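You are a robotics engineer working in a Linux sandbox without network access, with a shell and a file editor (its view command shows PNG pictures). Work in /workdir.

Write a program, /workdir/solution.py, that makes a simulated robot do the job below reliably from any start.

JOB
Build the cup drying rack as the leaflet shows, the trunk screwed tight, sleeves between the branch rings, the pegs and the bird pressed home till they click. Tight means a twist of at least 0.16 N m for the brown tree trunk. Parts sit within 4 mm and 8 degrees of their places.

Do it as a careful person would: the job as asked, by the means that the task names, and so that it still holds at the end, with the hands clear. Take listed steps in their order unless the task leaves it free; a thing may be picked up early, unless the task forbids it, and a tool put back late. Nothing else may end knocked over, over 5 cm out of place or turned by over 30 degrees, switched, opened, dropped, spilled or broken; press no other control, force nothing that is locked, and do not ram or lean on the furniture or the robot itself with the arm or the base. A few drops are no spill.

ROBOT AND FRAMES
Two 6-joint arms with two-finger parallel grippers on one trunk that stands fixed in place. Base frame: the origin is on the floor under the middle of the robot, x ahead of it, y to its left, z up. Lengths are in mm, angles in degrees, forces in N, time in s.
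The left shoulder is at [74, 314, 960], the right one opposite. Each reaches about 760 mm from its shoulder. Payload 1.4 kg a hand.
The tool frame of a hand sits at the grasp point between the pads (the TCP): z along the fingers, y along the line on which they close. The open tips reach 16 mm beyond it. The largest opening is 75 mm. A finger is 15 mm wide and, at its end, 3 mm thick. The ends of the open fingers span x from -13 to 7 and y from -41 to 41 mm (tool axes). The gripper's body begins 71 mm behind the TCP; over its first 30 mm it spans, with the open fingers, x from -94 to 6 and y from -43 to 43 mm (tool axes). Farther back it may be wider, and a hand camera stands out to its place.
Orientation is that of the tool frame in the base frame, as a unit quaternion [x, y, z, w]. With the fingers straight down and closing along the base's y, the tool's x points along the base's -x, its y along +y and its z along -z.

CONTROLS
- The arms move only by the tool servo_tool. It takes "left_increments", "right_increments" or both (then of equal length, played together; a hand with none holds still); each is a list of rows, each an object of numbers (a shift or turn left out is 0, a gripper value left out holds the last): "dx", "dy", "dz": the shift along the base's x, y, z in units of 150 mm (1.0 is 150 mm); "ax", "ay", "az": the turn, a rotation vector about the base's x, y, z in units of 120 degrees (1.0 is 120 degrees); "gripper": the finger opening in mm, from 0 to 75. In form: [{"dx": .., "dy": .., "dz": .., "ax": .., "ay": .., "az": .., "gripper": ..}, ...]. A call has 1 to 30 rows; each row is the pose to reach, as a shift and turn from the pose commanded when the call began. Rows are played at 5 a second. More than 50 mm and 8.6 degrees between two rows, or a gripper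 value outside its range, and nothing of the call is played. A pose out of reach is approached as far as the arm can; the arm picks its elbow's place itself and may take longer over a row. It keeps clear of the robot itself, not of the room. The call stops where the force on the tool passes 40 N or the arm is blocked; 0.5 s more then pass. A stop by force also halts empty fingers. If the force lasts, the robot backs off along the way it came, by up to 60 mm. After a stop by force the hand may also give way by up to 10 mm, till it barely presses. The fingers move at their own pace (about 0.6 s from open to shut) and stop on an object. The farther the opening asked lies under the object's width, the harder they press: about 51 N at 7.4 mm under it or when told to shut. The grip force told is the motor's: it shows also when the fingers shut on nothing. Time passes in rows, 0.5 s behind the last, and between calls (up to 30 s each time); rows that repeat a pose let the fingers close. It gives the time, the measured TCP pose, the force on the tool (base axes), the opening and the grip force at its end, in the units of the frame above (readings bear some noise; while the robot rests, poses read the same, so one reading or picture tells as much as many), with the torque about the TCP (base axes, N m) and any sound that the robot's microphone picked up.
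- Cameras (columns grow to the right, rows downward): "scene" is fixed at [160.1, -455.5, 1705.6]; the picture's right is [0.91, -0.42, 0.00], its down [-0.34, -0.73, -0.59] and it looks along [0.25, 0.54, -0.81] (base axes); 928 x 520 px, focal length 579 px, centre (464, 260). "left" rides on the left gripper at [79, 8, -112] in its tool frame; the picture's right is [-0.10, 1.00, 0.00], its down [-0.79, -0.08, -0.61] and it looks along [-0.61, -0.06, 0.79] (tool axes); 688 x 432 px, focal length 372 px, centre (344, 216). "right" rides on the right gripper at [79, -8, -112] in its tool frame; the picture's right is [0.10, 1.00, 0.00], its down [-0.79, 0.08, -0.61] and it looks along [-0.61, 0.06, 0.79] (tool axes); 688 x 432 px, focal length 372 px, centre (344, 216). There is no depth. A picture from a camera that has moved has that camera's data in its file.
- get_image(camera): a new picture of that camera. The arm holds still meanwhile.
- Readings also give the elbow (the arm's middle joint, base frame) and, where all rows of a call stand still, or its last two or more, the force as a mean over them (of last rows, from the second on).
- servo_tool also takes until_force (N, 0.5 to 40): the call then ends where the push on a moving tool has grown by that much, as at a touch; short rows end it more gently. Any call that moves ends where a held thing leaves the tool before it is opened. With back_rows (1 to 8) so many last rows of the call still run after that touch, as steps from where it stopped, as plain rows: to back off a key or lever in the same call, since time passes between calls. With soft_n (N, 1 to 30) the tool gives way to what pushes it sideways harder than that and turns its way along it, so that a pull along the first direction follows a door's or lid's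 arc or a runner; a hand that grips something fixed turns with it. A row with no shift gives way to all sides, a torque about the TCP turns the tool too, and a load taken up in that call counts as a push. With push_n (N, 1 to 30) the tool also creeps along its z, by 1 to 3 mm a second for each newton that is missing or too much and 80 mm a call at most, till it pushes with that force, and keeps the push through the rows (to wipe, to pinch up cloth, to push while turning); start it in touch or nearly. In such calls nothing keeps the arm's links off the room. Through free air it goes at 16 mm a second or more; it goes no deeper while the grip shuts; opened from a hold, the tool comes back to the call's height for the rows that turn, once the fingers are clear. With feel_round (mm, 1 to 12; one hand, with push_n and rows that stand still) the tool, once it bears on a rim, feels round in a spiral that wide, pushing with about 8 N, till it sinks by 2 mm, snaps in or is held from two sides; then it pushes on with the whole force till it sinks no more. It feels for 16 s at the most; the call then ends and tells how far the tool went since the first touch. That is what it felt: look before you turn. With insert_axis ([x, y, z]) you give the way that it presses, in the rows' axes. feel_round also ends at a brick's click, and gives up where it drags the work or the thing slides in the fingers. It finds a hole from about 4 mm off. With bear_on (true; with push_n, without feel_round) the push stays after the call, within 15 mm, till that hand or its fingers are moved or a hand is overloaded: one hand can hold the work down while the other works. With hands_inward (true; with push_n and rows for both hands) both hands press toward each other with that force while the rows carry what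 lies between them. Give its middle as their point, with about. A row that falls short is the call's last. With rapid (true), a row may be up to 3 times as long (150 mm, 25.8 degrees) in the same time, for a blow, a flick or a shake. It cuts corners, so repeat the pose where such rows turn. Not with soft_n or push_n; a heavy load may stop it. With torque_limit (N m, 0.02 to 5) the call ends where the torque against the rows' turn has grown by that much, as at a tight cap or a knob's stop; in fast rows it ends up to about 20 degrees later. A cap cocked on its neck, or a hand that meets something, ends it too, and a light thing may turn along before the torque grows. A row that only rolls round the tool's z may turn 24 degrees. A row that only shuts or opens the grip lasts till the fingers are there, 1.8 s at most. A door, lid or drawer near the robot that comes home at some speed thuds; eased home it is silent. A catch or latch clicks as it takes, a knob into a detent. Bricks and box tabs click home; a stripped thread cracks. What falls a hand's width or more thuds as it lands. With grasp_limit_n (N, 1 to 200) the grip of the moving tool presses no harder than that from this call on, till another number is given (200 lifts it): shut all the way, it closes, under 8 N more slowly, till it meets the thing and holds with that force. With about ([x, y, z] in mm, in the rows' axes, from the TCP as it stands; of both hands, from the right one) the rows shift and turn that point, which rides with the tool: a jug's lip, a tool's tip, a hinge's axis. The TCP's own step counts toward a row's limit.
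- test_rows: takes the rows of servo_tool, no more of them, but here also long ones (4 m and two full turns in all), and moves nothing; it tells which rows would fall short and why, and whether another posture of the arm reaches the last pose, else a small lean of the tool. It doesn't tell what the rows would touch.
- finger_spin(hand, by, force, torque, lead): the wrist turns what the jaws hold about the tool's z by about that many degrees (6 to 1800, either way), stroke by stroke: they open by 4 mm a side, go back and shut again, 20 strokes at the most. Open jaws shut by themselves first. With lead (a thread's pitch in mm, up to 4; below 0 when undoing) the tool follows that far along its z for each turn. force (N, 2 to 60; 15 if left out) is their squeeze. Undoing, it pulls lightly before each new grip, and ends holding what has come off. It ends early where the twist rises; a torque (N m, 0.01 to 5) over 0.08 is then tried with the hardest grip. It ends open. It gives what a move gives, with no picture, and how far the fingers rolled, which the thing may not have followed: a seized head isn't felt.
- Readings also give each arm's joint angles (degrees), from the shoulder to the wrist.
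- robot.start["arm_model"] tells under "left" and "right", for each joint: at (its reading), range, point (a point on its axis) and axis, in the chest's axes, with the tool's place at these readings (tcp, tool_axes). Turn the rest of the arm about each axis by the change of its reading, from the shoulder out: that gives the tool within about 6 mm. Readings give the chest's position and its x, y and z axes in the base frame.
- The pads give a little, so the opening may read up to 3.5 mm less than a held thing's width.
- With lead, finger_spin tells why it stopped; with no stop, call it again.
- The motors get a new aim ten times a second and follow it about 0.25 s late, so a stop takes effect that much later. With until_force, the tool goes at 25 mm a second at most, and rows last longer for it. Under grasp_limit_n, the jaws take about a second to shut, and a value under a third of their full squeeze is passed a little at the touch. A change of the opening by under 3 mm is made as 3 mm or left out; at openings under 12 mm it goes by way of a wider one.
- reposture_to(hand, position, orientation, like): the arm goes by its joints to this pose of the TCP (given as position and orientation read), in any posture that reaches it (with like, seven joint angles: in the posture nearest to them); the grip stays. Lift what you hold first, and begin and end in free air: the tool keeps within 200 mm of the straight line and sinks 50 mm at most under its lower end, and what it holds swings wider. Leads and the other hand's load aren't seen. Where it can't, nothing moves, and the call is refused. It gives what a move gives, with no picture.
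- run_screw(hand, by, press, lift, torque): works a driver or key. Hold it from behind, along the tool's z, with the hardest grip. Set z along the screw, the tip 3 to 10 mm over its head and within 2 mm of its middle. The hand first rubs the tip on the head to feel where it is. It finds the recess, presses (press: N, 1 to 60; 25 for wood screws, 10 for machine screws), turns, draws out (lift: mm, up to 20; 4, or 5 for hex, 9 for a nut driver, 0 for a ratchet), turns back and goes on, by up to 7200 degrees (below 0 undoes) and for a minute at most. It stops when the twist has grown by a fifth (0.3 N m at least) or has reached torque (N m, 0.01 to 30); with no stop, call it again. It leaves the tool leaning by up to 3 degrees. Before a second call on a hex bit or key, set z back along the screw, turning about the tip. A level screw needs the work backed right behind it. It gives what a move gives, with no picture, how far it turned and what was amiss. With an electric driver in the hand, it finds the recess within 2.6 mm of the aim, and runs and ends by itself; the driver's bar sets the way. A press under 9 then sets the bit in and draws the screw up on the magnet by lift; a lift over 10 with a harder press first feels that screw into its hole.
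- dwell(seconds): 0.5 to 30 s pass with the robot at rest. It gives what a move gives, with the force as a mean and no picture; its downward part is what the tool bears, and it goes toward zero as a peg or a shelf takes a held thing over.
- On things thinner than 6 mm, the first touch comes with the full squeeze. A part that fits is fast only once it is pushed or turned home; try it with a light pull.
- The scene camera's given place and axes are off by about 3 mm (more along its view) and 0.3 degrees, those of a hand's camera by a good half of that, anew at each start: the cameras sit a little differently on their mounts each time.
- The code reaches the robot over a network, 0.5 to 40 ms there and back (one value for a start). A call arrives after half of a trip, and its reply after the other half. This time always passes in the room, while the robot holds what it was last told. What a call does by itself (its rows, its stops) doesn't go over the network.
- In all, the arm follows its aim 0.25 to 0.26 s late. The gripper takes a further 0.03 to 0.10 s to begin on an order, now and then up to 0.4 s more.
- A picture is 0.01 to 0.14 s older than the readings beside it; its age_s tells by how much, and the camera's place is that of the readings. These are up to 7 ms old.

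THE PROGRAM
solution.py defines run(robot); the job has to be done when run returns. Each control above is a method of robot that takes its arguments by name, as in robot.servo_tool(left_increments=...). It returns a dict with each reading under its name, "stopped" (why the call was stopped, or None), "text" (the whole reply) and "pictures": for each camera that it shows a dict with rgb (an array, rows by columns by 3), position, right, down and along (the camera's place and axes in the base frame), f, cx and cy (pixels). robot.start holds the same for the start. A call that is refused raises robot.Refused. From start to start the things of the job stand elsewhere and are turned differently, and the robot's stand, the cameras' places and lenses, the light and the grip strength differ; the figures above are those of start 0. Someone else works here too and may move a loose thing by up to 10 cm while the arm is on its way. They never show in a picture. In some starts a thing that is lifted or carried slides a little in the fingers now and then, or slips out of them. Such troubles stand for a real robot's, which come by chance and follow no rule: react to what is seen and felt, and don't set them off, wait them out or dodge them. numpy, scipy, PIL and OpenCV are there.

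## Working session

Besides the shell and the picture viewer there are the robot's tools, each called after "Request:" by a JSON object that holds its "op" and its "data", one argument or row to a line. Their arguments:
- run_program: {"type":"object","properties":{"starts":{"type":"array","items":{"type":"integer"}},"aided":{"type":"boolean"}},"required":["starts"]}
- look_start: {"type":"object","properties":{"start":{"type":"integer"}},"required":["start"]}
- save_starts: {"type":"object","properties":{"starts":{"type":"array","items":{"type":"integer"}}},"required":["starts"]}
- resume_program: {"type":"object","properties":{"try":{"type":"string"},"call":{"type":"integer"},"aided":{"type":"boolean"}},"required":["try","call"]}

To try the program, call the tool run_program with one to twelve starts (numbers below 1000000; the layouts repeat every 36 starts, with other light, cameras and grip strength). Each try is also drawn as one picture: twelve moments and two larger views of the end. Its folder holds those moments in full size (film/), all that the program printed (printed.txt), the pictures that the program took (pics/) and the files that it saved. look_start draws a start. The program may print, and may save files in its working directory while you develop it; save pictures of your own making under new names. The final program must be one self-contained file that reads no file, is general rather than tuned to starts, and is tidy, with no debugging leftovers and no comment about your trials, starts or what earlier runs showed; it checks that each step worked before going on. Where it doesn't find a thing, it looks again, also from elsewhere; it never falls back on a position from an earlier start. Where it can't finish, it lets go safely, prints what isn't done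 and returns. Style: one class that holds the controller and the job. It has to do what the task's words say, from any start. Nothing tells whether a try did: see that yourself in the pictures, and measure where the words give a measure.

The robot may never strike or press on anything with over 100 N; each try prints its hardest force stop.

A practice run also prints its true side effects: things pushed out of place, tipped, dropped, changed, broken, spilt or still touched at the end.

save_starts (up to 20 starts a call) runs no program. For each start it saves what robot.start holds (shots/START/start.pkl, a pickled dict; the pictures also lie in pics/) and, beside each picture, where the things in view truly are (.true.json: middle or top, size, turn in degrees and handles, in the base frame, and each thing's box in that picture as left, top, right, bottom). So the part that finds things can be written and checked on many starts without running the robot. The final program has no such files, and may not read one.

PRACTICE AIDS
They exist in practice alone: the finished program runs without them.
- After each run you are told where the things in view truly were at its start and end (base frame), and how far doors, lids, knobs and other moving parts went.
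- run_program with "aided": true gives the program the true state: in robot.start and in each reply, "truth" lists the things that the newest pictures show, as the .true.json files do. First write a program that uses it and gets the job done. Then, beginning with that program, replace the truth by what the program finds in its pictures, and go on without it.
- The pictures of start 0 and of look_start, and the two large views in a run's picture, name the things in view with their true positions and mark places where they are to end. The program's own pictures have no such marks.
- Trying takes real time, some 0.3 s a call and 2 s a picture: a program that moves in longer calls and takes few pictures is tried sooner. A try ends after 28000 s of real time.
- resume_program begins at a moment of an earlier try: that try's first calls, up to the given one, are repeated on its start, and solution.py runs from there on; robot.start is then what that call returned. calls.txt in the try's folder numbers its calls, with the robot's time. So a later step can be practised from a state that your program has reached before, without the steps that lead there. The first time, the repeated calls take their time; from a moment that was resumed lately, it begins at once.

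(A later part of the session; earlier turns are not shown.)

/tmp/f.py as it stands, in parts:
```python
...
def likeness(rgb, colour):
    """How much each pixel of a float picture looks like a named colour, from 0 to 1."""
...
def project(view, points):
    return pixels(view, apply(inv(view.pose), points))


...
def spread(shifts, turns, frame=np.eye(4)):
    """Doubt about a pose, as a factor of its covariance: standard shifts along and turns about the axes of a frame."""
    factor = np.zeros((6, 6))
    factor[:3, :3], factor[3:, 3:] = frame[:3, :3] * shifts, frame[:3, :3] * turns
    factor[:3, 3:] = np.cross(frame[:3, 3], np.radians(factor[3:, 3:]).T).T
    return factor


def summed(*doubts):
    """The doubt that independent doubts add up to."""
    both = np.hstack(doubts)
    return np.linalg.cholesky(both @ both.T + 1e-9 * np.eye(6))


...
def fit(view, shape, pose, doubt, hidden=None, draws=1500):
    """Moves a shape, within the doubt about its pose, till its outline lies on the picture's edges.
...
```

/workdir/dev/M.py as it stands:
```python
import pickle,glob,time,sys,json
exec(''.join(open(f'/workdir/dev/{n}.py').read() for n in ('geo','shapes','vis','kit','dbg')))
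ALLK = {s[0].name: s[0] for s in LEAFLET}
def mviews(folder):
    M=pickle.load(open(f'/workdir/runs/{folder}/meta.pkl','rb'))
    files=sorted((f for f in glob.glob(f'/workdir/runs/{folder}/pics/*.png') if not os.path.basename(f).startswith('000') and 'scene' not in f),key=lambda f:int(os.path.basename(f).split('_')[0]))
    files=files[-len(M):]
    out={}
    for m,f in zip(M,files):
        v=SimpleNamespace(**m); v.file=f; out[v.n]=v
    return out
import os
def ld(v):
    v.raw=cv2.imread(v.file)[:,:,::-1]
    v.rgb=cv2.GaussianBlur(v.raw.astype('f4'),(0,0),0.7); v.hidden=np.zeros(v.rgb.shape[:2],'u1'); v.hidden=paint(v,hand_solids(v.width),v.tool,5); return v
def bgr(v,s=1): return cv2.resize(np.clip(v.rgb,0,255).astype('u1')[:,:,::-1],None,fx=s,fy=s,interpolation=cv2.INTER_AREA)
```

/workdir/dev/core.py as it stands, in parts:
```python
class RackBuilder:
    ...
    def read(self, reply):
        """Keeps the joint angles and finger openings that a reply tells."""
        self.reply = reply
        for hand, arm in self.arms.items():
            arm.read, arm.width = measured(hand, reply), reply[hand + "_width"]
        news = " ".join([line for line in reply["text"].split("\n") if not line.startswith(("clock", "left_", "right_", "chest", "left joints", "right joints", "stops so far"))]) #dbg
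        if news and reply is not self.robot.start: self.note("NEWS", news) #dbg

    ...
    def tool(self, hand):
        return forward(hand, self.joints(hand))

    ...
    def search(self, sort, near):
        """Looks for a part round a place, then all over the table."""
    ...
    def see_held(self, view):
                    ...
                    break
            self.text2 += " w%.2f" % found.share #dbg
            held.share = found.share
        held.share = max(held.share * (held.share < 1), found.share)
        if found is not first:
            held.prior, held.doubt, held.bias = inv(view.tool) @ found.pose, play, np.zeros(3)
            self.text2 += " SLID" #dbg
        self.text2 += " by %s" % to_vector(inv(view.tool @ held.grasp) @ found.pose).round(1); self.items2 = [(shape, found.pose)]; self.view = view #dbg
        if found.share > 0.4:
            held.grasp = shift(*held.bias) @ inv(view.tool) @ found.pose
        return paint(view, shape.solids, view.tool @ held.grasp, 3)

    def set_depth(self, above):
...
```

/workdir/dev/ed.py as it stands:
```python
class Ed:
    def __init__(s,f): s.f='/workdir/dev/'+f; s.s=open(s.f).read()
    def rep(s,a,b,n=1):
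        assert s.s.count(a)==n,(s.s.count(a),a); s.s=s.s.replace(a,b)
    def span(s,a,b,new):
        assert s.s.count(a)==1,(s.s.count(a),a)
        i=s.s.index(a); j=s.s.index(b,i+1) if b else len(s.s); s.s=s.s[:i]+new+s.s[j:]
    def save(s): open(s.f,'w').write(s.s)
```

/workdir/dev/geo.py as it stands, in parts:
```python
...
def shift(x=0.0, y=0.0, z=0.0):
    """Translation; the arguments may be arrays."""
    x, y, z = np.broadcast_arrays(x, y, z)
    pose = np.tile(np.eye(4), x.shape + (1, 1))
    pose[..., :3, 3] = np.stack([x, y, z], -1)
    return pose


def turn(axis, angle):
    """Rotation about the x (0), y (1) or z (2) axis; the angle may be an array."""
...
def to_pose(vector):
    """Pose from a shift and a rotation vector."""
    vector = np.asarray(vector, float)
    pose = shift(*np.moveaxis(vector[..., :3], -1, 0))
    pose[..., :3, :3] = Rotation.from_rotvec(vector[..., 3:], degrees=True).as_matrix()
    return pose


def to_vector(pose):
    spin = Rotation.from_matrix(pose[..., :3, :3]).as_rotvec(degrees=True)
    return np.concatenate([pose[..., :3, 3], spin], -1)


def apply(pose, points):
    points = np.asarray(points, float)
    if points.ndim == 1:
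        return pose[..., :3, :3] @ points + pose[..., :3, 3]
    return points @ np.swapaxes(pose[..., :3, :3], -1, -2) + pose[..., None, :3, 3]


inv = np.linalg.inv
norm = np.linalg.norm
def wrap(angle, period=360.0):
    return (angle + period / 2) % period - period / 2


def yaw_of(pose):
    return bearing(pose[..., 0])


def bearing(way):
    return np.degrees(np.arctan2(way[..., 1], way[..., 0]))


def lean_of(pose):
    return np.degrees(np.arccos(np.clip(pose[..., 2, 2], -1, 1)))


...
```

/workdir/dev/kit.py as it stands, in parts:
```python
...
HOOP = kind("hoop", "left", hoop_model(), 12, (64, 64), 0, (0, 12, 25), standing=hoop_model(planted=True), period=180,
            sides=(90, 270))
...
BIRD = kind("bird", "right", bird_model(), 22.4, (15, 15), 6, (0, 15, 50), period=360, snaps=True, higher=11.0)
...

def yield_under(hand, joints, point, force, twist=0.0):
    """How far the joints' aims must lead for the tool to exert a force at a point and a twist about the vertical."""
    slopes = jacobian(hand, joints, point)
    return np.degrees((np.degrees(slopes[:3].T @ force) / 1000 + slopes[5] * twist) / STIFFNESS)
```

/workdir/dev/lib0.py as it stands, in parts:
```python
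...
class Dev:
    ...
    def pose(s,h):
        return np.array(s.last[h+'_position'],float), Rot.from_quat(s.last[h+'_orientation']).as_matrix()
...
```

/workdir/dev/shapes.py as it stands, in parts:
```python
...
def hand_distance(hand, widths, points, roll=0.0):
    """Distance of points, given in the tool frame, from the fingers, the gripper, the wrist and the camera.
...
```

```bash
cd /workdir; sed -n 1,215p dev/vis.py
```

```text
# ---------------------------------------------------------------- pictures

# hue, half width of the hue band (degrees), least saturation
COLOURS = {"lawn": (90, 22, 0.22), "yellow": (49, 11, 0.50), "teal": (173, 24, 0.40), "green": (110, 27, 0.40),
           "orange": (29, 13, 0.55), "brown": (33, 14, 0.52), "pink": (346, 22, 0.22), "red": (4, 14, 0.55),
           "blue": (209, 18, 0.45), "purple": (274, 24, 0.25)}
SWELL = 0.4  # pixels by which blur may swell an outline


def ramp(value, low, high):
    return np.clip((value - low) / (high - low), 0, 1)


def likeness(rgb, colour):
    """How much each pixel of a float picture looks like a named colour, from 0 to 1."""
    hue, saturation, value = np.moveaxis(cv2.cvtColor(rgb, cv2.COLOR_RGB2HSV), -1, 0)
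    if colour == "white":
        return ramp(saturation, 0.50, 0.35) * ramp(value, 35, 60)
    if colour == "black":
        return ramp(value / np.percentile(value, 92), 0.36, 0.26)
    middle, width, least = COLOURS[colour]
    return (ramp(np.abs(wrap(hue - middle)), width + 4, width - 4)
            * ramp(saturation, least - 0.08, least + 0.08) * ramp(value, 22, 42))


def make_view(picture, pose):
    """A picture with its camera's pose and lens, and a mask of what is hidden in it."""
    rgb = cv2.GaussianBlur(np.asarray(picture["rgb"], np.float32), (0, 0), 0.7)
    return SimpleNamespace(rgb=rgb, pose=pose, f=picture["f"], centre=np.array([picture["cx"], picture["cy"]]) - 0.5,
                           hidden=np.zeros(rgb.shape[:2], np.uint8))


def pixels(view, seen):
    """Pixels of points that are given in the camera's frame."""
    return view.centre + view.f * seen[..., :2] / np.maximum(seen[..., 2:], 5.0)


def project(view, points):
    return pixels(view, apply(inv(view.pose), points))


def on_level(view, pixel, z):
    """Where the rays through pixels meet the level at height z."""
    pixel = np.asarray(pixel, float)
    ray = np.concatenate([(pixel - view.centre) / view.f, np.ones(pixel.shape[:-1] + (1,))], -1) @ view.pose[:3, :3].T
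    return view.pose[:3, 3] + ray * (z - view.pose[2, 3]) / np.minimum(ray[..., 2:], -1e-3)


def paint(view, solids, pose, grow=0):
    """Mask of the pixels that solids cover."""
    mask = np.zeros(view.rgb.shape[:2], np.uint8)
    to_camera = inv(view.pose) @ pose
    for solid in solids:
        seen = apply(to_camera, solid)
        if seen[:, 2].max() > 10:
            cv2.fillConvexPoly(mask, cv2.convexHull(np.round(8 * pixels(view, seen)).astype(np.int32)), 1, shift=3)
    return cv2.dilate(mask, np.ones((2 * grow + 1, 2 * grow + 1), np.uint8)) if grow else mask


def pick_out(mask, pixel, outside):
    """A mask's values at pixels, with a stand-in for those outside the picture."""
    col, row = np.round(pixel).astype(int).T
    inside = (col >= 2) & (row >= 2) & (col < mask.shape[1] - 2) & (row < mask.shape[0] - 2)
    return np.where(inside, mask[np.where(inside, row, 0), np.where(inside, col, 0)], outside)


def outline(view, shape, pose, hidden, most=None):
    """The visible edges of a shape: points in its own frame, and their outward directions in the picture."""
    to_camera = inv(view.pose) @ pose
    points, normals = [np.empty((0, 3))], [np.empty((0, 2))]
    for solid in shape.solids:
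        seen = apply(to_camera, solid)
        if seen[:, 2].min() < 15:
            continue
        flat = pixels(view, seen)
        hull = cv2.convexHull(flat.astype(np.float32), returnPoints=False).ravel()
        following = np.roll(hull, -1)
        side = flat[following] - flat[hull]
        length = norm(side, axis=1) + 1e-9
        ends = np.cumsum(length)
        along = np.arange(1.0, ends[-1], max(2.5, ends[-1] / 200))
        k = np.searchsorted(ends, along)
        part = (1 - (ends[k] - along) / length[k])[:, None]
        points.append(solid[hull[k]] * (1 - part) + solid[following[k]] * part)
        normals.append(np.column_stack([side[k, 1], -side[k, 0]]) / length[k, None])
    points, normals = np.vstack(points), np.vstack(normals)
    if shape.solids:
        free = pick_out(paint(view, shape.solids, pose), pixels(view, apply(to_camera, points)) + 2.2 * normals, 1) == 0
        points, normals = points[free], normals[free]
    if len(shape.marks):
        spots, ways = shape.marks[:, :3], shape.marks[:, 3:]
        flat = pixels(view, apply(to_camera, spots))
        side = pixels(view, apply(to_camera, spots + 0.1 * np.cross(Z, ways))) - flat
        across = np.column_stack([side[:, 1], -side[:, 0]]) / (norm(side, axis=1, keepdims=True) + 1e-9)
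        across *= np.sign(((pixels(view, apply(to_camera, spots + 0.1 * ways)) - flat) * across).sum(1))[:, None]
        points, normals = np.vstack([points, spots]), np.vstack([normals, across])
    if hidden is None:
        return points[::1 + len(points) // most], normals[::1 + len(points) // most]
    seen = apply(to_camera, points)
    free = (pick_out(hidden, pixels(view, seen), 1) == 0) & (seen[:, 2] > 15)
    return points[free], normals[free]


def find_edges(view, flat, normals, reach, colours, keep):
    """The likeliest edges along each normal, of that point's colour: their offsets in pixels and their weights."""
    steps = np.arange(-reach - 6, reach + 3.01, 0.5)
    grid = (flat[:, None] + steps[None, :, None] * normals[:, None]).astype(np.float32)
    side = np.column_stack([normals[:, 1], -normals[:, 0]]).astype(np.float32)[:, None]
    rgb = sum(cv2.remap(view.rgb, grid + k * side, None, cv2.INTER_LINEAR, borderMode=cv2.BORDER_REPLICATE)
              for k in (-1, 0, 1)) / 3

    def at(values, distance):
        """Values that many pixels outside each candidate edge."""
        return np.roll(values, -int(2 * distance), axis=1)[:, 12:-6]

    before, here, after = (norm(at(rgb, k + 1) - at(rgb, k - 1), axis=-1) for k in (-0.5, 0, 0.5))
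    like = sum(likeness(rgb, colour) * (colours == colour)[:, None] for colour in np.unique(colours))
    colour, contrast = colours[0], here / (at(rgb, 0).mean(-1) + 25)
    # Towards its outline a glossy part takes on the tint of what is near it.
    inner = np.max([at(like, -1.5), at(like, -2.5), 0.8 * at(like, -4), 0.6 * at(like, -6)], axis=0)
    outer = at(like, 2.5)
    if colour == "teal":  # between the fingers it looks black
        inner = np.maximum(inner, 0.8 * ramp(at(rgb, -2.5).max(-1), 36, 26))
    if colour == "white":
        pale = rgb.min(-1) / (rgb.max(-1) + 5)
        inner, outer = np.maximum(inner, ramp(at(pale, -2) - at(pale, 2), 0.05, 0.15)), 0.0
    peak = (here >= before) & (here > after)
    weight = peak * contrast ** 2 / (contrast ** 2 + 0.09 ** 2) * inner * (1 - 0.5 * outer)
    offset = steps[12:-6] + 0.25 * (before - after) / np.minimum(before - 2 * here + after, -1e-6)
    best = np.argsort(-weight, axis=1)[:, :keep]
    return np.take_along_axis(offset, best, 1), np.take_along_axis(weight, best, 1)


def spread(shifts, turns, frame=np.eye(4)):
    """Doubt about a pose, as a factor of its covariance: standard shifts along and turns about the axes of a frame."""
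    factor = np.zeros((6, 6))
    factor[:3, :3], factor[3:, 3:] = frame[:3, :3] * shifts, frame[:3, :3] * turns
    factor[:3, 3:] = np.cross(frame[:3, 3], np.radians(factor[3:, 3:]).T).T
    return factor


def summed(*doubts):
    """The doubt that independent doubts add up to."""
    both = np.hstack(doubts)
    return np.linalg.cholesky(both @ both.T + 1e-9 * np.eye(6))


def rarity(normals):
    """Weights, one in all, under which the ends of a long outline count for nearly as much as its sides."""
    weights = 1 / np.sqrt((normals @ normals.T > 0.92).sum(1))
    return weights / weights.sum()


def best_guess(slope, offset, weight, range_px, draws):
    """The state that brings most of an outline onto edges. Each round draws its guesses like the best of the last."""
    slope, offset, weight = (np.float32(values) for values in (slope, offset, weight))
    dice, size = np.random.default_rng(0), slope.shape[1]
    trials = 1.3 * dice.standard_normal((draws, size))
    trials[0] = 0
    for width in np.geomspace(max(1.5, range_px / 3), 1.2, 4):
        miss = (np.float32(trials) @ slope.T)[..., None] - offset
        score = (weight * np.exp(-0.5 * (miss / np.float32(width)) ** 2)).max(-1).sum(-1) - 0.005 * (trials ** 2).sum(1)
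        best = trials[np.argsort(-score)[:24]]
        factor = np.linalg.cholesky(0.5 * np.cov(best.T) + 0.002 * np.eye(size))
        parents = best[dice.integers(12, size=draws // 2)]
        trials = np.vstack([best, parents + dice.standard_normal(parents.shape) @ factor.T])
    return best[0]


def fit(view, shape, pose, doubt, hidden=None, draws=1500):
    """Moves a shape, within the doubt about its pose, till its outline lies on the picture's edges.

    Gives the pose, the doubt left, and the outline's points that found an edge: their count, their share, and as
    score their share weighted by rarity.
    """
    hidden = view.hidden if hidden is None else hidden
    result = SimpleNamespace(pose=pose, share=0.0, score=0.0, count=0, doubt=doubt)
    doubt = np.column_stack([doubt, np.zeros(6)])  # the last unknown is how far blur swells the outline
    state, size = np.zeros(doubt.shape[1]), doubt.shape[1]
    for stage, widths in enumerate(((2.0, 1.5), (1.5, 1.0, 0.8), (0.8, 0.6, 0.6))):
        now = pose @ to_pose(doubt @ state)
        outlines = [outline(view, piece, now, hidden) for piece in [shape] + shape.insets]
        points, normals = map(np.vstack, zip(*outlines))
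        if len(points) < 12:
            return result
        colours = np.repeat([piece.colour for piece in [shape] + shape.insets], [len(some) for some, _ in outlines])
        nearby = inv(view.pose) @ pose @ to_pose((state + 0.01 * np.vstack([np.zeros(size), np.eye(size)])) @ doubt.T)
        flats = pixels(view, apply(nearby, points))
        slope = ((flats[1:] - flats[0]) * normals).sum(-1).T / 0.01
        range_px = np.median(norm(slope, axis=1))
        reach = int(np.clip(3 * range_px, 4, 30)) if stage == 0 else 4
        slope[:, -1] = SWELL
        swollen = flats[0] + SWELL * state[-1] * normals
        offset, weight = find_edges(view, swollen, normals, reach, colours, 6 if stage == 0 else 3)
        step = np.zeros(size)
        if stage == 0 and range_px > 0.7:
            some = slice(None, None, 1 + len(points) // 160)
            step = best_guess(slope[some], offset[some], weight[some] * rarity(normals[some])[:, None], range_px, draws)
        for width in widths:
            miss = offset - (slope @ step)[:, None]
            trust = weight * np.exp(-0.25 * (miss / width) ** 2)
            best = np.arange(len(miss)), trust.argmax(1)
            weights = trust[best] * min(1.0, 150 / len(points))
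            normal = slope.T @ (slope * weights[:, None]) + np.eye(size)
            step = np.linalg.solve(normal, slope.T @ (weights * offset[best]) - state)
        state = state + step
    found = (weight * (np.abs(offset - (slope @ step)[:, None]) < 1.2)).max(1) > 0.3
    return SimpleNamespace(pose=pose @ to_pose(doubt @ state), share=found.mean(), count=int(found.sum()),
                           score=found @ rarity(normals),
                           doubt=doubt[:, :-1] @ np.linalg.cholesky(inv(normal)[:-1, :-1]))


def proposals(view, shape, rests, wanted, count):
```

```bash
cd /workdir/dev; python3 - <<'EOF'
exec(open('ed.py').read())
e=Ed('kit.py')
e.rep('''def yield_under(''','''def between_flats(lie, doubt):
    """The pose of a part in the hand, bettered by knowing that the pads lie flat on the sides that face its x."""
    skew, variances = wrap(bearing(lie[1, :3]), 180), doubt @ doubt[5]
    return lie @ to_pose(skew * variances / (variances[5] + 0.2 ** 2))


def yield_under(''')
e.save()
e=Ed('core.py')
e.rep('''        if found.share > 0.4:
            held.grasp = shift(*held.bias) @ inv(view.tool) @ found.pose
''','''        if found.share > 0.4:
            lie = inv(view.tool) @ found.pose
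            held.grasp = shift(*held.bias) @ (between_flats(lie, found.doubt) if held.kind is HOOP else lie)
''')
e.save()
EOF
cd /workdir; tail -22 runs/061_start1512/log.txt | cut -c1-220; awk '$1>=60 && $1<=90' runs/061_start1512/log.txt | cut -c1-200
```

```text
 813     lowered to [ 15.5  36.3 148.9] want 150.0 [5.8, 6.8, 0.9]
 817   CHECK pink ring 0.88/292 [ 0.9  0.5 -0.5] lean 0.7 yaw -0.2 click False base 0.00/0 tru 0.00/0 gre 0.91/75 sle 0.00/0 ora 0.91/42 sle 0.84/26 by [ 1.4  1.1 -0.   0.3 -0.5  0.4]
 817 CHECKPOINT step 19 t=1941
 817 plan bird [ 387. -248.  749.] worth 12.8 margin 4.2
 817 take bird [ 387. -248.  749.] tilt 45 z 19 [ 25.  37. 113.  42.  44. 107.]
 821   seen 0.93/127 [ 2.  -0.9 -0.8 -0.  -0.  -0.5]
 825   grip 21.4 off [-0.7 -0.6 -0.3 -0.2 -0.3 -0. ] moved [ 0.3 -0.5  0.5]
 828   lifted held 0.70/40 w0.70 by [ 0.6  0.2  0.8 -0.2 -0.3  0.8]
 828   enter margin 4.0 [ 39.  45.  53.  53. -38. -48.]
 831     at [  9.7  26.2 198.6] lean 0.8 held 0.64/34 w0.64 by [-0.4 -0.4  0.5 -0.7 -0.9  0.1] base 0.00/0 tru 0.00/0 gre 0.00/0 sle 0.00/0 ora 0.97/71 sle 0.89/16 pin 0.82/238 by [ 1.3  2.8  1.4 -0.1 -0.1  0.3]
 835     at [ 15.8  36.5 188.6] lean 0.8 held 0.57/30 w0.57 by [-0.1 -0.   0.  -0.5 -0.4  0.5] base 0.00/0 tru 0.00/0 gre 0.00/0 sle 0.00/0 ora 0.99/85 sle 0.86/19 pin 0.80/238 by [-3.  -0.3 -0.2  0.   0.2 -0.2]
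 841       lined up in 6 [0.2 0.4 0. ] from 1.7 [[0.3, -0.4, -0.1], [0.8, -0.5, nan], [-0.3, -0.3, nan], [0.0, -0.0, nan], [-0.1, -0.1, nan], [0.0, 0.1, nan]]
 842       dropped [ 15.1  35.3 165.2]
 844 NEWS heard: snap
 846   IN bird attempt (0, 0) []
 849   shoulder lift 39 of 45 [ 39.  55.  32.  68. -37. -47.] [ 39.  52.  33.  67. -37. -47.]
 850   CHECK bird 0.90/117 [ 0.2 -0.   0.6] lean 0.8 yaw 10.2 click True base 0.00/0 tru 0.00/0 gre 0.00/0 sle 0.00/0 ora 0.92/24 sle 0.00/0 pin 0.94/170 by [ 2.6 -1.6  1.7  0.1 -0.4 -0.1]
 853   CHECK bird 0.89/58 [0.1 0.2 0.3] lean 0.5 yaw 10.5 click True base 1.00/43 tru 0.98/51 gre 0.91/150 sle 0.94/16 ora 0.92/137 sle 0.90/18 pin 0.87/104 by [-2.5 -1.8 -0.9 -0.  -0.1  0.1]
 855   CHECK bird 0.81/48 [-0.1 -0.1 -1. ] lean 0.6 yaw 9.7 click True base 1.00/37 tru 0.80/32 gre 0.93/138 sle 0.87/13 ora 0.94/123 sle 0.50/10 pin 0.93/95 by [-1.4 -0.2 -1.4  0.1  0.2 -0. ]
 855 CHECKPOINT end t=2031
 858   shoulder lift 17 of 40 [ 31.  31.  44.  83. -23. -47.] [ 31.  29.  44.  83. -23. -47.]
 860 SCORE 16 ok [] g0 o0 p0
  63   set down [428.6  33.6 765.8] [428.9  34.7 765. ]
  64 plan worth 15.5 margin 0.3
  64 detour margin 0.3 [429.  35.  58.]
  64 take trunk [429.  34. 765.] tilt 25 z 112 [42. 40. 76. 40. -0. -0.]
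  66   seen 1.00/201 [-0.9  0.2  1.3  0.2  0.2 -0. ]
  71   grip 10.6 off [ 3.4 -0.7  4.7  0.1  0.4  0.1] moved [-0.  -0.1  0.1]
  74   lifted held 0.82/102 w0.99 SLID by [  3.6  -0.1 -10.6  -0.1  -3.6   0.1]
  74   enter margin -4.2 [47. 70. 13. 76.  0.  0.]
  76     at [-31.5  46.1  35.6] lean 2.0 held 0.98/128 by [-2.3  0.2  0.5  0.2  1.2 -0.1] base 1.00/241 by [ 2.3 -1.5  1.8 -0.1 -0.4  0. ]
  76 TROUBLE a pose is out of the right arm's reach
  76 CHECKPOINT trouble t=254
  81 search base 1.00 221 [456.62  71.4  766.71   0.14  -0.27  57.57]
  81 gap 13.5
  81 base off [-3.62  4.6   0.  ] -5.544521731007592
  85   set down [434.   33.5 767. ] [432.5  33.4 765. ]
  86 plan trunk [434.  34. 765.] worth 15.4 margin -0.7
  86 detour margin -0.8 [432.  33.  58.]
  86 take trunk [434.  34. 765.] tilt 30 z 112 [42. 36. 83. 31. -0. -1.]
  88   seen 1.00/234 [-1.1  0.3  2.   0.3  0.   0. ]
```

```bash
cd /workdir; python3 - <<'EOF'
import cv2,numpy as np
f='runs/061_start1512/'
ims=[cv2.resize(cv2.imread(f+'o%04d.jpg'%n)[40:256,170:514],None,fx=2,fy=2,interpolation=cv2.INTER_CUBIC) for n in (821,828,835,850)]
cv2.imwrite('z.png',np.vstack([np.hstack(ims[:2]),np.hstack(ims[2:])]))
EOF
grep -h "CHECK bird" runs/05[79]_start*/log.txt runs/061_start*/log.txt | awk '{for(i=1;i<=NF;i++) if($i=="yaw") printf "%s(%s) ", $(i+1), $4}'; echo; grep -h "take bird" runs/05[79]_start*/log.txt runs/061_start*/log.txt | cut -c1-100
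```

```text
0.5(0.90/112) 0.2(0.92/120) 0.4(0.92/119) -0.3(0.91/101) 0.8(0.98/116) -0.4(0.97/116) 1.3(0.88/113) 5.8(0.24/28) 0.3(0.86/55) -0.5(0.92/105) 0.3(0.90/99) -0.4(0.97/96) -0.1(0.95/114) -0.4(0.89/102) -0.1(0.93/105) 1.4(0.94/106) -0.1(0.94/109) -0.6(0.97/118) -0.8(0.96/113) 0.4(0.94/103) 0.3(0.90/107) -1.0(0.94/119) -0.2(0.89/101) 0.4(0.89/101) 0.9(0.15/15) 4.7(0.90/37) 10.2(0.90/117) 10.5(0.89/58) 9.7(0.81/48) -0.1(0.95/106) 0.5(0.97/111) 0.8(0.97/112) -0.1(0.96/105) 6.6(0.93/107) 7.2(0.88/58) 6.0(0.88/56) 0.3(0.95/109) 0.5(0.96/116) -5.3(0.93/112) 0.8(0.95/104) 0.8(0.89/110) 
 862 take bird [ 426. -280.  749.] tilt 35 z 20 [ 13.  40. 103.  45.  34. 104.]
 868 take bird [ 433. -253.  749.] tilt 40 z 20 [ 19.  44.  98.  50.  39. 108.]
 772 take bird [ 397. -293.  749.] tilt 35 z 20 [ 12.  34. 113.  40.  34. 102.]
 784 take bird [ 265. -411.  749.] tilt 0 z 32 [-18.  12. 143.  25.  -0. -84.]
 800 take bird [ 447. -409.  749.] tilt 15 z 21 [-16.  38. 104.  23.  -2.  -6.]
 786 take bird [ 399. -311.  749.] tilt 30 z 20 [  6.  35. 111.  43.  29. 107.]
 761 take bird [ 414. -226.  749.] tilt 15 z 21 [ 12.  31. 116.  18.   3.   9.]
 776 take bird [ 450. -207.  749.] tilt 35 z 20 [  4.  40. 102.  34. -35. -85.]
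 826 take bird [ 388. -261.  749.] tilt 40 z 20 [ 20.  37. 111.  46.  38. 111.]
 859 take bird [ 380. -219.  749.] tilt 10 z 21 [ 15.  29. 118.  22.  -2. -11.]
 875 take bird [ 435. -160.  749.] tilt 35 z 20 [ 26.  30. 123.  -1.  23.  36.]
 787 take bird [ 330. -313.  749.] tilt 20 z 21 [ -3.  14. 145.   2.  -3.  -9.]
 888 take bird [ 334. -364.  749.] tilt 20 z 21 [-10.  18. 136.  16.  18.  63.]
1218 take bird [ 332. -399.  749.] tilt 10 z 21 [-22.  23. 129.  31.   9. 110.]
 863 take bird [ 396. -228.  749.] tilt 45 z 19 [ 27.  41. 105.  49.  43. 113.]
 741 take bird [ 304. -351.  749.] tilt 10 z 21 [-10.  16. 139.  16.  -6. -36.]
 756 take bird [ 460. -309.  749.] tilt 15 z 21 [ -1.  38. 102.  29.  11.  48.]
 718 take bird [ 331. -312.  749.] tilt 20 z 21 [ -3.  14. 145.   2.  -3.  -9.]
 698 take bird [ 253. -294.  749.] tilt 20 z 21 [  7.   9. 150.  28.  19. 109.]
 781 take bird [ 308. -260.  749.] tilt 20 z 21 [  7.  11. 148.   3. -10. -28.]
 769 take bird [ 363. -205.  749.] tilt 15 z 21 [ 17.  24. 128.  14.  -3. -13.]
 786 take bird [ 448. -202.  749.] tilt 35 z 20 [ 21.  32. 120.   5.  26.  45.]
 747 take bird [ 273. -224.  749.] tilt 15 z 21 [ 19.   9. 149.   8.  -7. -29.]
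 763 take bird [ 427. -135.  749.] tilt 25 z 20 [ 29.  39. 102.  34.  25.  78.]
 710 take bird [ 316. -304.  749.] tilt 20 z 21 [  3.  19. 136.  30.  19. 104.]
 689 take bird [ 308. -212.  749.] tilt 30 z 20 [ 29.  14. 146.   8.  28.  65.]
 789 take bird [ 352. -179.  749.] tilt 15 z 21 [ 22.  24. 128.  13.  -2.  -9.]
 804 take bird [ 443. -185.  749.] tilt 35 z 20 [ 26.  40. 102.  35.  35.  85.]
 739 take bird [ 259. -416.  749.] tilt 15 z 21 [-30.  12. 145.  20.  15.  79.]
 724 take bird [ 263. -365.  749.] tilt 15 z 21 [-17.  10. 148.  21.  15.  85.]
 782 take bird [ 329. -246.  749.] tilt 35 z 20 [ 24.  25. 129.  34.  34. 105.]
 817 take bird [ 387. -248.  749.] tilt 45 z 19 [ 25.  37. 113.  42.  44. 107.]
 727 take bird [ 338. -397.  749.] tilt 15 z 21 [-19.  23. 128.  29.  15.  93.]
 781 take bird [ 400. -226.  749.] tilt 45 z 19 [ 27.  42. 104.  50.  43. 113.]
 682 take bird [ 260. -316.  749.] tilt 15 z 21 [ -4.   9. 149.  26.  14. 107.]
 764 take bird [ 258. -256.  749.] tilt 25 z 20 [   4.   12.  147.   28.  -24. -106.]
 759 take bird [ 294. -261.  749.] tilt 25 z 20 [ 17.  18. 138.  33.  24. 111.]
 731 take bird [ 300. -234.  749.] tilt 15 z 21 [ 15.  13. 145.   8.  -3. -12.]
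 746 take bird [ 460. -265.  749.] tilt 25 z 20 [  9.  37. 105.  28.  23.  67.]
 732 take bird [ 349. -292.  749.] tilt 30 z 20 [ 11.  27. 125.  37.  29. 107.]
 766 take bird [ 293. -187.  749.] tilt 15 z 21 [ 26.  15. 142.   8.  -2.  -6.]
 781 take bird [ 416. -114.  749.] tilt 35 z 20 [ 35.  34. 116.  12.  30.  55.]
 719 take bird [ 237. -312.  749.] tilt 25 z 20 [  7.   7. 153.  27.  24. 106.]
1333 take bird [ 426. -281.  749.] tilt 35 z 20 [ 13.  40. 102.  46.  34. 106.]
```

View /workdir/z.png

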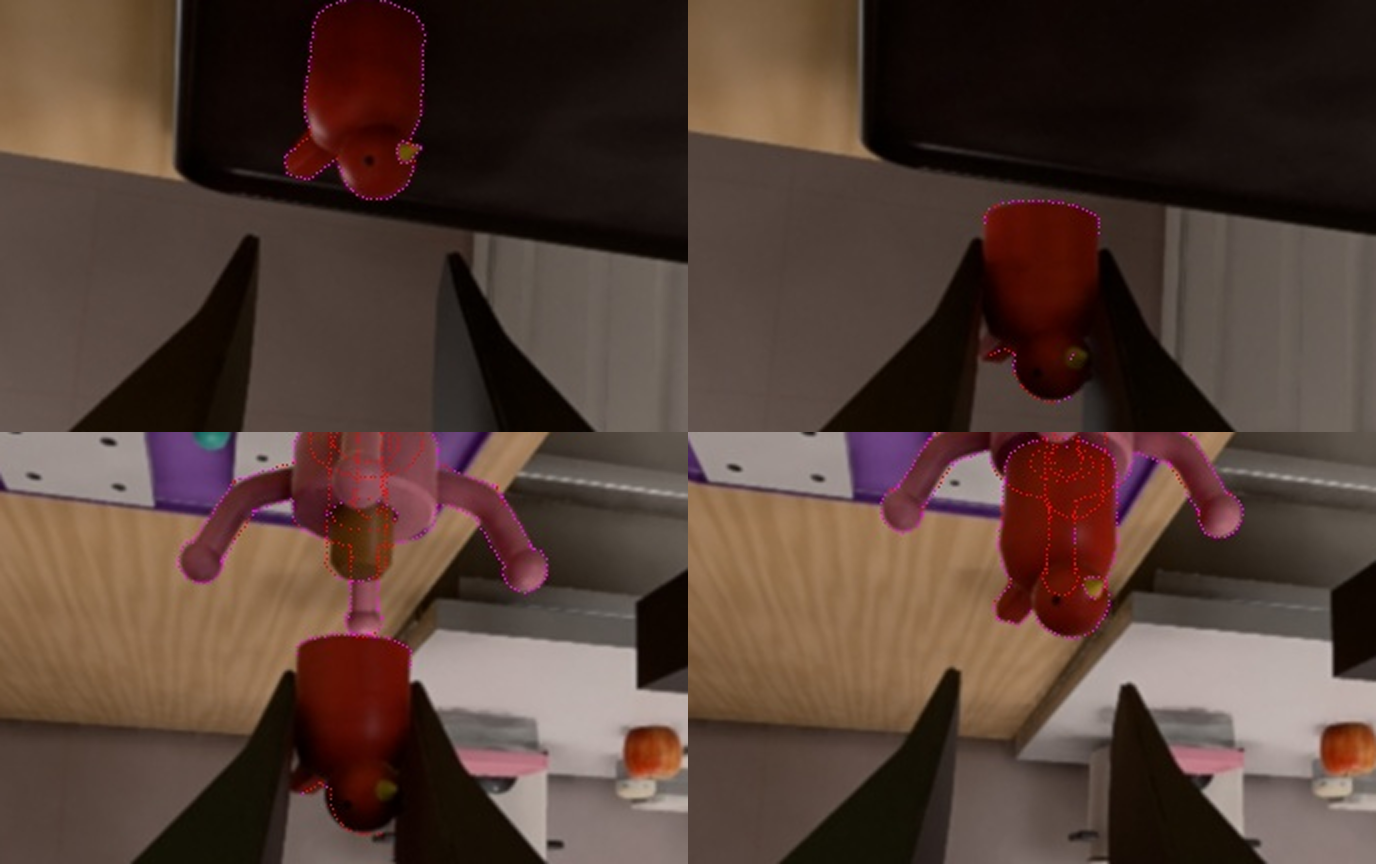

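```bash
cd /workdir; cat > dev/k2.py <<'EOF'
exec(open('/workdir/dev/M.py').read())
import re
limbs=BIRD.shape.points[norm(BIRD.shape.points[:,:2],axis=1)>BIRD.thick/2+4.5]
rows=[]
for d in sorted(glob.glob('/workdir/runs/05[3-9]_start*')+glob.glob('/workdir/runs/061_start*')):
    f=os.path.basename(d)
    if not os.path.exists(d+'/meta.pkl'): continue
    M=pickle.load(open(d+'/meta.pkl','rb'))
    log=open(d+'/log.txt').read().split('\n')
    ch=[l for l in log if 'CHECK bird' in l]
    if not ch: continue
    ch=max(ch,key=lambda l:int(re.search(r'/(\d+)',l).group(1)))
    yaw=float(re.search(r'yaw (\S+)',ch).group(1))
    t0=[int(l.split()[0]) for l in log if 'take bird' in l][-1]
    ms=[m for m in M if m['n']>t0 and m['kind']=='bird']
    g=ms[0]['grasp']; G=inv(g)
    room=hand_distance('right',(22.4,22.4+16),apply(g,limbs)).min()
    sh=[re.search(r'held (\S+)',l).group(1) for l in log if 'held' in l and l.split()[0].isdigit() and int(l.split()[0])>t0][:3]
    rows.append((wrap(yaw_of(G)+180),f,180-lean_of(G),G[2,3],room,yaw,wrap(yaw_of(inv(ms[-1]['grasp']))-yaw_of(G)),sh,ms[0]['n']))
for r in sorted(rows,key=lambda r:abs(wrap(r[0],180))): print('%5.0f %s tilt %.0f z %.0f room %.1f  final yaw %.1f  seen turn %.1f'%r[:7],*r[7],r[8])
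EOF
python3 dev/k2.py; grep -n -A32 "^def hand_solids" dev/shapes.py
```

```text
   -0 059_start1507 tilt 30 z 21 room 10.0  final yaw 0.3  seen turn -0.5 0.91/72 0.92/73 0.97/76 698
   -0 057_start1027 tilt 35 z 19 room 10.4  final yaw -0.4  seen turn -0.3 0.99/66 0.97/65 1.00/66 785
    0 061_start1519 tilt 25 z 19 room 9.8  final yaw 0.3  seen turn -0.2 0.94/68 0.93/67 0.96/71 756
   -5 057_start1033 tilt 20 z 20 room 8.5  final yaw -0.5  seen turn -0.7 0.97/75 0.96/74 0.96/74 796
   -5 059_start1501 tilt 20 z 18 room 9.2  final yaw -0.1  seen turn -0.4 0.81/52 0.97/64 0.92/60 729
    5 057_start1024 tilt 15 z 20 room 7.0  final yaw -0.3  seen turn 0.6 0.96/73 0.99/75 0.97/74 809
   -6 059_start1503 tilt 20 z 21 room 8.2  final yaw -0.1  seen turn -0.4 0.97/69 0.93/67 0.94/67 790
   10 059_start1505 tilt 25 z 20 room 6.4  final yaw -0.8  seen turn 2.2 0.93/63 0.97/68 0.97/66 773
   10 059_start1500 tilt 15 z 19 room 5.6  final yaw -0.4  seen turn 1.1 0.92/68 0.96/73 0.96/71 766
   10 059_start1509 tilt 15 z 20 room 5.5  final yaw -0.2  seen turn 0.3 0.91/68 1.00/74 0.97/73 749
   10 053_start225 tilt 35 z 20 room 8.0  final yaw -0.5  seen turn 0.2 0.96/73 1.00/78 0.99/78 758
  -10 057_start1046 tilt 10 z 22 room 5.7  final yaw -0.4  seen turn -0.5 0.75/62 0.91/77 0.82/70 1228
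   10 053_start217 tilt 15 z 21 room 5.8  final yaw -0.5  seen turn 0.1 0.96/73 0.93/67 0.95/70 796
   10 061_start1514 tilt 15 z 21 room 5.7  final yaw -0.1  seen turn -0.0 0.97/75 0.97/74 0.99/76 736
  -15 059_start1508 tilt 35 z 21 room 5.6  final yaw -1.0  seen turn -1.7 0.97/73 1.00/75 1.00/75 813
   15 059_start1504 tilt 35 z 20 room 6.0  final yaw -0.6  seen turn -0.9 1.00/69 0.97/67 1.00/69 794
   15 057_start1030 tilt 35 z 20 room 6.0  final yaw 0.3  seen turn -0.0 0.92/66 1.00/71 0.97/72 883
   15 053_start218 tilt 15 z 20 room 3.7  final yaw 0.3  seen turn 0.4 0.93/66 0.99/70 0.99/70 775
   15 057_start1045 tilt 20 z 21 room 4.4  final yaw 0.3  seen turn -0.5 0.99/75 0.95/72 0.99/75 897
   15 059_start1510 tilt 15 z 21 room 3.8  final yaw 0.4  seen turn -0.1 0.89/65 1.00/72 0.96/68 733
   15 053_start226 tilt 20 z 21 room 4.6  final yaw -0.2  seen turn 0.1 0.96/70 0.96/69 0.91/63 754
   20 059_start1502 tilt 20 z 21 room 2.7  final yaw 1.4  seen turn -0.4 0.89/59 0.94/62 0.88/58 708
   20 061_start1516 tilt 15 z 21 room 2.5  final yaw 0.8  seen turn -0.4 0.88/57 1.00/65 1.00/65 692
   20 061_start1522 tilt 25 z 20 room 3.6  final yaw 0.8  seen turn -0.6 0.98/58 0.95/56 0.97/58 729
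   20 057_start1025 tilt 30 z 22 room 4.9  final yaw 0.8  seen turn 0.6 1.00/61 1.00/62 1.00/63 796
   20 053_start220 tilt 15 z 21 room 2.7  final yaw 0.7  seen turn -0.0 0.89/58 0.99/66 0.97/65 718
   20 061_start1521 tilt 35 z 20 room 4.9  final yaw -5.3  seen turn 2.3 0.92/54 0.86/51 0.92/54 791
   20 059_start1506 tilt 20 z 21 room 3.3  final yaw 0.4  seen turn -1.6 0.97/63 0.98/63 0.97/63 719
   25 061_start1520 tilt 30 z 21 room 2.1  final yaw 0.5  seen turn -0.3 0.98/59 0.98/60 0.98/60 742
   25 053_start237 tilt 30 z 21 room 3.0  final yaw 1.3  seen turn 0.1 1.00/63 1.00/62 1.00/63 855
   25 053_start228 tilt 30 z 20 room 2.6  final yaw 0.6  seen turn 0.2 1.00/60 1.00/59 1.00/60 751
   25 053_start227 tilt 25 z 21 room 2.8  final yaw 0.7  seen turn -0.5 0.98/57 1.00/58 0.98/57 857
   30 061_start1523 tilt 35 z 20 room 3.1  final yaw 0.8  seen turn 0.1 1.00/59 1.00/58 1.00/58 1343
  -30 061_start1517 tilt 25 z 21 room 2.4  final yaw -0.1  seen turn -0.7 1.00/54 0.98/54 0.98/53 773
   30 057_start1020 tilt 40 z 18 room 3.3  final yaw 0.2  seen turn 0.6 0.97/56 1.00/58 1.00/58 879
   30 053_start222 tilt 25 z 20 room 1.1  final yaw 0.6  seen turn 0.4 0.93/50 0.96/52 0.94/51 714
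   30 053_start216 tilt 25 z 21 room 1.0  final yaw 0.8  seen turn 0.6 1.00/61 1.00/60 1.00/61 761
   30 057_start1021 tilt 35 z 19 room 3.1  final yaw 0.4  seen turn 0.2 1.00/54 1.00/54 1.00/54 782
   30 057_start1019 tilt 35 z 21 room 3.7  final yaw 0.5  seen turn -0.4 1.00/57 1.00/56 1.00/56 872
   30 057_start1029 tilt 40 z 18 room 4.0  final yaw 1.3  seen turn 0.1 0.96/52 1.00/53 1.00/53 836
   30 061_start1518 tilt 25 z 20 room 0.8  final yaw 6.6  seen turn -1.6 0.88/52 0.92/54 0.92/54 768
  -30 053_start221 tilt 26 z 22 room 2.5  final yaw -0.3  seen turn -0.4 1.00/62 0.98/60 0.98/60 741
   40 061_start1512 tilt 45 z 20 room 2.2  final yaw 10.2  seen turn -2.4 0.70/40 0.64/34 0.57/30 828
   40 061_start1515 tilt 45 z 17 room 2.6  final yaw 0.5  seen turn -22.9 0.62/33 0.68/34 0.98/60 793
   40 059_start1511 tilt 35 z 19 room 1.5  final yaw 4.7  seen turn -2.3 0.88/45 0.96/48 0.90/45 792
   40 053_start219 tilt 40 z 19 room 1.3  final yaw 2.3  seen turn -4.5 1.00/53 0.98/51 1.00/53 778
   41 057_start1047 tilt 46 z 21 room 1.8  final yaw -0.1  seen turn -31.9 0.70/40 0.99/66 0.98/65 873
121:def hand_solids(width):
122-    """Fingers and gripper body in the tool frame."""
123-    solids = [box((-94, 9), (-45, 45), (-95, -62))]
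124-    for side in (-1, 1):
125-        cuts = [box(cut[1:3], side * (width / 2 + cut[3:]), cut[:1]) for cut in FINGER]
126-        solids += [np.vstack(pair) for pair in zip(cuts, cuts[1:])]
127-    return solids
128-
129-
130-CAMERA_AT = {"left": np.array([87.0, 9.0, -123.0]), "right": np.array([87.0, -9.0, -123.0])}
131-
132-
133-def hand_distance(hand, widths, points, roll=0.0):
134-    """Distance of points, given in the tool frame, from the fingers, the gripper, the wrist and the camera.
135-
136-    The fingers count at one opening, or at all openings between two.
137-    """
138-    x, y, z = np.moveaxis(points, -1, 0)
139-    narrow, wide = np.broadcast_to(widths, 2)
140-
141-    def beyond(value, low, high):
142-        return np.maximum(np.maximum(low - value, value - high), 0)
143-
144-    back, front, inner, outer = (np.interp(-z, -FINGER[:, 0], FINGER[:, k]) for k in range(1, 5))
145-    finger = ((0.7 * np.maximum(back - x, 0) + np.maximum(x - front, 0)) ** 2
146-              + beyond(np.abs(y), narrow / 2 + inner, wide / 2 + outer) ** 2 + beyond(z, -68, 16) ** 2)
147-    body = beyond(x, -94, 8) ** 2 + beyond(y, -43, 43) ** 2 + beyond(z, -101, -66) ** 2
148-    wrist = beyond(np.hypot(x + 44, y), 0, 36) ** 2 + beyond(z, -275, -101) ** 2
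149-    rod = np.sqrt(beyond(x, -20, 87) ** 2 + y ** 2 + (z + 124) ** 2) - 12
150-    camera = norm(points - CAMERA_AT[hand], axis=-1) - 21
151-    motor = norm(points + TCP_OFFSET + apply(turn(2, -roll), 58 * X), axis=-1) - 38
152-    return np.min([np.sqrt(np.min([finger, body, wrist], axis=0)), rod, camera, motor], axis=0)
```

```bash
cd /workdir; cat > dev/k3.py <<'EOF'
exec(open('/workdir/dev/M.py').read())
import re
def beak_turn(view, pose, hidden):
    """how far the bird is turned about its axis"""
    spins=np.arange(-40,40.1,1.0)
    like=likeness(view.rgb,'yellow')*(1-hidden)
    like=cv2.GaussianBlur(like,(0,0),2.5)
    spots=project(view,apply(pose@turn(2,spins),(-13.3,0,28)))
    v=cv2.remap(like,np.float32(spots[None]),None,cv2.INTER_LINEAR)[0]
    return spins[v.argmax()],v.max()
out=[]
for d in sorted(glob.glob('/workdir/runs/05[3-9]_start*')+glob.glob('/workdir/runs/061_start*')):
    f=os.path.basename(d)
    if not os.path.exists(d+'/meta.pkl'): continue
    log=open(d+'/log.txt').read().split('\n')
    ch=[l for l in log if 'CHECK bird' in l]
    if not ch: continue
    ch=max(ch,key=lambda l:int(re.search(r'/(\d+)',l).group(1)))
    yaw=float(re.search(r'yaw (\S+)',ch).group(1))
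    t0=[int(l.split()[0]) for l in log if 'take bird' in l][-1]
    V=[v for n,v in mviews(f).items() if n>t0 and v.kind=='bird']
    g=V[-1].grasp; s=''
    for v in V[:3]:
        ld(v); pose=v.tool@g
        b,q=beak_turn(v,pose,v.hidden)
        best=None
        for sp in (0,-8,8,-16,16):
            r=fit(v,BIRD.shape,pose@turn(2,sp),summed(spread(0.7,0.7),spread(0,(0,0,4))))
            if best is None or r.score>best.score+0.01: best=r
        s+=' | beak %3.0f q%.2f fit %5.1f s%.2f'%(b,q,to_vector(inv(pose)@best.pose)[5],best.score)
    print('%-14s final %5.1f'%(f,yaw),s)
EOF
python3 dev/k3.py
```

```text
053_start216   final   0.8  | beak   2 q0.65 fit  -0.4 s1.00 | beak   2 q0.65 fit  -0.0 s1.00 | beak   3 q0.66 fit  -0.0 s1.00
053_start217   final  -0.5  | beak   1 q0.84 fit   0.3 s0.96 | beak   0 q0.77 fit   0.1 s0.95 | beak   0 q0.77 fit   0.1 s0.96
053_start218   final   0.3  | beak   1 q0.81 fit   0.1 s0.92 | beak   1 q0.80 fit  -0.1 s0.99 | beak   1 q0.79 fit   0.0 s0.99
053_start219   final   2.3  | beak  10 q0.05 fit   1.6 s1.00 | beak  10 q0.08 fit   1.7 s0.98 | beak  10 q0.09 fit   0.9 s1.00
053_start220   final   0.7  | beak   3 q0.60 fit   0.1 s0.90 | beak   3 q0.58 fit  -0.1 s1.00 | beak   3 q0.58 fit   0.1 s0.99
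053_start221   final  -0.3  | beak   0 q0.72 fit  -0.1 s1.00 | beak   1 q0.76 fit   0.3 s0.97 | beak   1 q0.75 fit   0.3 s1.00
053_start222   final   0.6  | beak -40 q0.00 fit   0.1 s0.93 | beak -40 q0.00 fit   0.0 s0.96 | beak -40 q0.00 fit   0.3 s0.96
053_start225   final  -0.5  | beak   1 q0.67 fit  -1.9 s1.00 | beak   1 q0.61 fit  -0.0 s0.99 | beak   1 q0.65 fit   0.0 s0.97
053_start226   final  -0.2  | beak   1 q0.77 fit   0.4 s0.97 | beak   1 q0.81 fit  -1.1 s0.98 | beak   1 q0.82 fit  -0.2 s0.93
053_start227   final   0.7  | beak   3 q0.58 fit  -0.3 s0.98 | beak   3 q0.59 fit  -0.1 s1.00 | beak   3 q0.58 fit  -0.2 s1.00
053_start228   final   0.6  | beak   3 q0.54 fit  -0.3 s1.00 | beak   3 q0.60 fit  -0.2 s1.00 | beak   3 q0.59 fit  -0.1 s1.00
053_start237   final   1.3  | beak   2 q0.76 fit  -0.0 s1.00 | beak   2 q0.75 fit  -0.1 s1.00 | beak   2 q0.73 fit   0.0 s1.00
057_start1019  final   0.5  | beak   5 q0.38 fit  -0.5 s1.00 | beak   5 q0.42 fit  -0.0 s0.98 | beak   5 q0.41 fit  -0.1 s1.00
057_start1020  final   0.2  | beak   5 q0.46 fit  -0.7 s0.99 | beak   5 q0.44 fit  -0.2 s1.00 | beak   5 q0.44 fit  -0.2 s1.00
057_start1021  final   0.4  | beak   7 q0.25 fit  -0.2 s1.00 | beak   7 q0.25 fit  -0.1 s1.00 | beak   7 q0.24 fit  -0.1 s1.00
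057_start1024  final  -0.3  | beak   1 q0.76 fit   0.5 s0.98 | beak   0 q0.73 fit   0.0 s0.98 | beak   0 q0.73 fit  -0.0 s0.97
057_start1025  final   0.8  | beak   1 q0.75 fit  -0.2 s0.98 | beak   1 q0.71 fit  -0.2 s1.00 | beak   1 q0.71 fit  -0.4 s1.00
057_start1027  final  -0.4  | beak  -1 q0.61 fit   0.0 s0.99 | beak   1 q0.66 fit  -0.9 s0.98 | beak   1 q0.64 fit  -0.0 s1.00
057_start1029  final   1.3  | beak   7 q0.25 fit  -1.2 s0.99 | beak   7 q0.22 fit  -0.1 s1.00 | beak   7 q0.23 fit  -0.1 s1.00
057_start1030  final   0.3  | beak   2 q0.64 fit  -1.4 s0.85 | beak   2 q0.59 fit  -0.1 s1.00 | beak   1 q0.61 fit  -0.1 s0.96
057_start1033  final  -0.5  | beak   0 q0.70 fit  -0.2 s0.97 | beak   0 q0.71 fit   0.0 s0.96 | beak   0 q0.72 fit   0.0 s0.96
057_start1045  final   0.3  | beak   1 q0.77 fit   0.5 s0.99 | beak   0 q0.74 fit  -0.0 s0.96 | beak   0 q0.76 fit   0.0 s0.99
057_start1046  final  -0.4  | beak   0 q0.84 fit   0.3 s0.76 | beak   0 q0.76 fit  -0.0 s0.90 | beak   0 q0.76 fit   0.0 s0.81
057_start1047  final  -0.1  | beak   1 q0.63 fit  -0.9 s0.93 | beak   1 q0.70 fit   0.4 s1.00 | beak   1 q0.71 fit   0.2 s1.00
059_start1500  final  -0.4  | beak   0 q0.81 fit  -0.6 s0.92 | beak   0 q0.78 fit  -0.1 s0.97 | beak   0 q0.79 fit  -0.3 s0.94
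059_start1501  final  -0.1  | beak   0 q0.76 fit   0.1 s0.82 | beak   0 q0.76 fit   0.0 s0.97 | beak   0 q0.76 fit   0.1 s0.93
059_start1502  final   1.4  | beak   3 q0.71 fit  -0.3 s0.90 | beak   3 q0.71 fit  -0.3 s0.96 | beak   3 q0.69 fit   0.1 s0.89
059_start1503  final  -0.1  | beak   0 q0.68 fit  -0.1 s0.99 | beak   0 q0.71 fit  -0.0 s0.94 | beak   0 q0.73 fit   0.0 s0.96
059_start1504  final  -0.6  | beak   1 q0.75 fit   0.0 s1.00 | beak   1 q0.74 fit   0.1 s0.94 | beak   1 q0.70 fit   0.1 s1.00
059_start1505  final  -0.8  | beak   1 q0.69 fit  -0.5 s0.91 | beak   0 q0.72 fit  -0.2 s0.96 | beak   1 q0.70 fit  -0.3 s0.97
059_start1506  final   0.4  | beak   4 q0.41 fit   0.0 s0.98 | beak   4 q0.37 fit  -0.0 s1.00 | beak   4 q0.38 fit   0.2 s0.99
059_start1507  final   0.3  | beak   0 q0.66 fit   0.7 s0.93 | beak   0 q0.72 fit   1.2 s0.96 | beak   0 q0.72 fit   0.6 s1.00
059_start1508  final  -1.0  | beak  -2 q0.69 fit  -0.5 s0.97 | beak  -1 q0.69 fit   0.2 s1.00 | beak  -1 q0.70 fit  -0.5 s1.00
059_start1509  final  -0.2  | beak   1 q0.78 fit   0.5 s0.90 | beak   0 q0.77 fit   0.0 s1.00 | beak   0 q0.78 fit  -0.0 s0.98
059_start1510  final   0.4  | beak   1 q0.80 fit   0.1 s0.89 | beak   1 q0.77 fit  -0.2 s1.00 | beak   1 q0.77 fit  -0.2 s0.97
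059_start1511  final   4.7  | beak -40 q0.00 fit   1.5 s0.92 | beak -40 q0.00 fit   3.7 s0.95 | beak -40 q0.00 fit  -1.2 s0.93
061_start1512  final  10.2  | beak  16 q0.24 fit   9.7 s0.80 | beak  16 q0.31 fit   9.6 s0.75 | beak  16 q0.39 fit  11.3 s0.72
061_start1514  final  -0.1  | beak   0 q0.75 fit  -0.0 s0.97 | beak   0 q0.72 fit   0.1 s0.98 | beak   0 q0.73 fit   0.1 s0.98
061_start1515  final   0.5  | beak   2 q0.71 fit   1.9 s0.85 | beak   2 q0.66 fit   0.0 s0.99 | beak   1 q0.68 fit  -0.0 s0.99
061_start1516  final   0.8  | beak   2 q0.77 fit  -0.2 s0.88 | beak   1 q0.75 fit  -0.0 s1.00 | beak   2 q0.74 fit   0.0 s1.00
061_start1517  final  -0.1  | beak  -3 q0.65 fit   0.2 s1.00 | beak  -3 q0.62 fit   0.0 s0.98 | beak  -3 q0.57 fit   0.3 s0.98
061_start1518  final   6.6  | beak   7 q0.46 fit -11.2 s0.90 | beak   7 q0.51 fit   5.6 s0.94 | beak   7 q0.51 fit   5.7 s0.94
061_start1519  final   0.3  | beak   0 q0.72 fit   0.0 s0.98 | beak   0 q0.70 fit  -0.2 s0.95 | beak   0 q0.70 fit  -0.3 s0.97
061_start1520  final   0.5  | beak   4 q0.52 fit  -1.1 s1.00 | beak   4 q0.53 fit  -0.4 s1.00 | beak   4 q0.51 fit  -0.6 s1.00
061_start1521  final  -5.3  | beak   2 q0.57 fit  -4.3 s0.96 | beak   2 q0.57 fit  -4.1 s0.93 | beak   2 q0.56 fit  -4.1 s0.98
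061_start1522  final   0.8  | beak   1 q0.71 fit   0.2 s0.98 | beak   1 q0.75 fit  -0.0 s0.95 | beak   1 q0.74 fit   0.0 s0.94
061_start1523  final   0.8  | beak   6 q0.54 fit  -0.5 s1.00 | beak   6 q0.51 fit   0.0 s1.00 | beak   5 q0.51 fit  -0.2 s1.00
```

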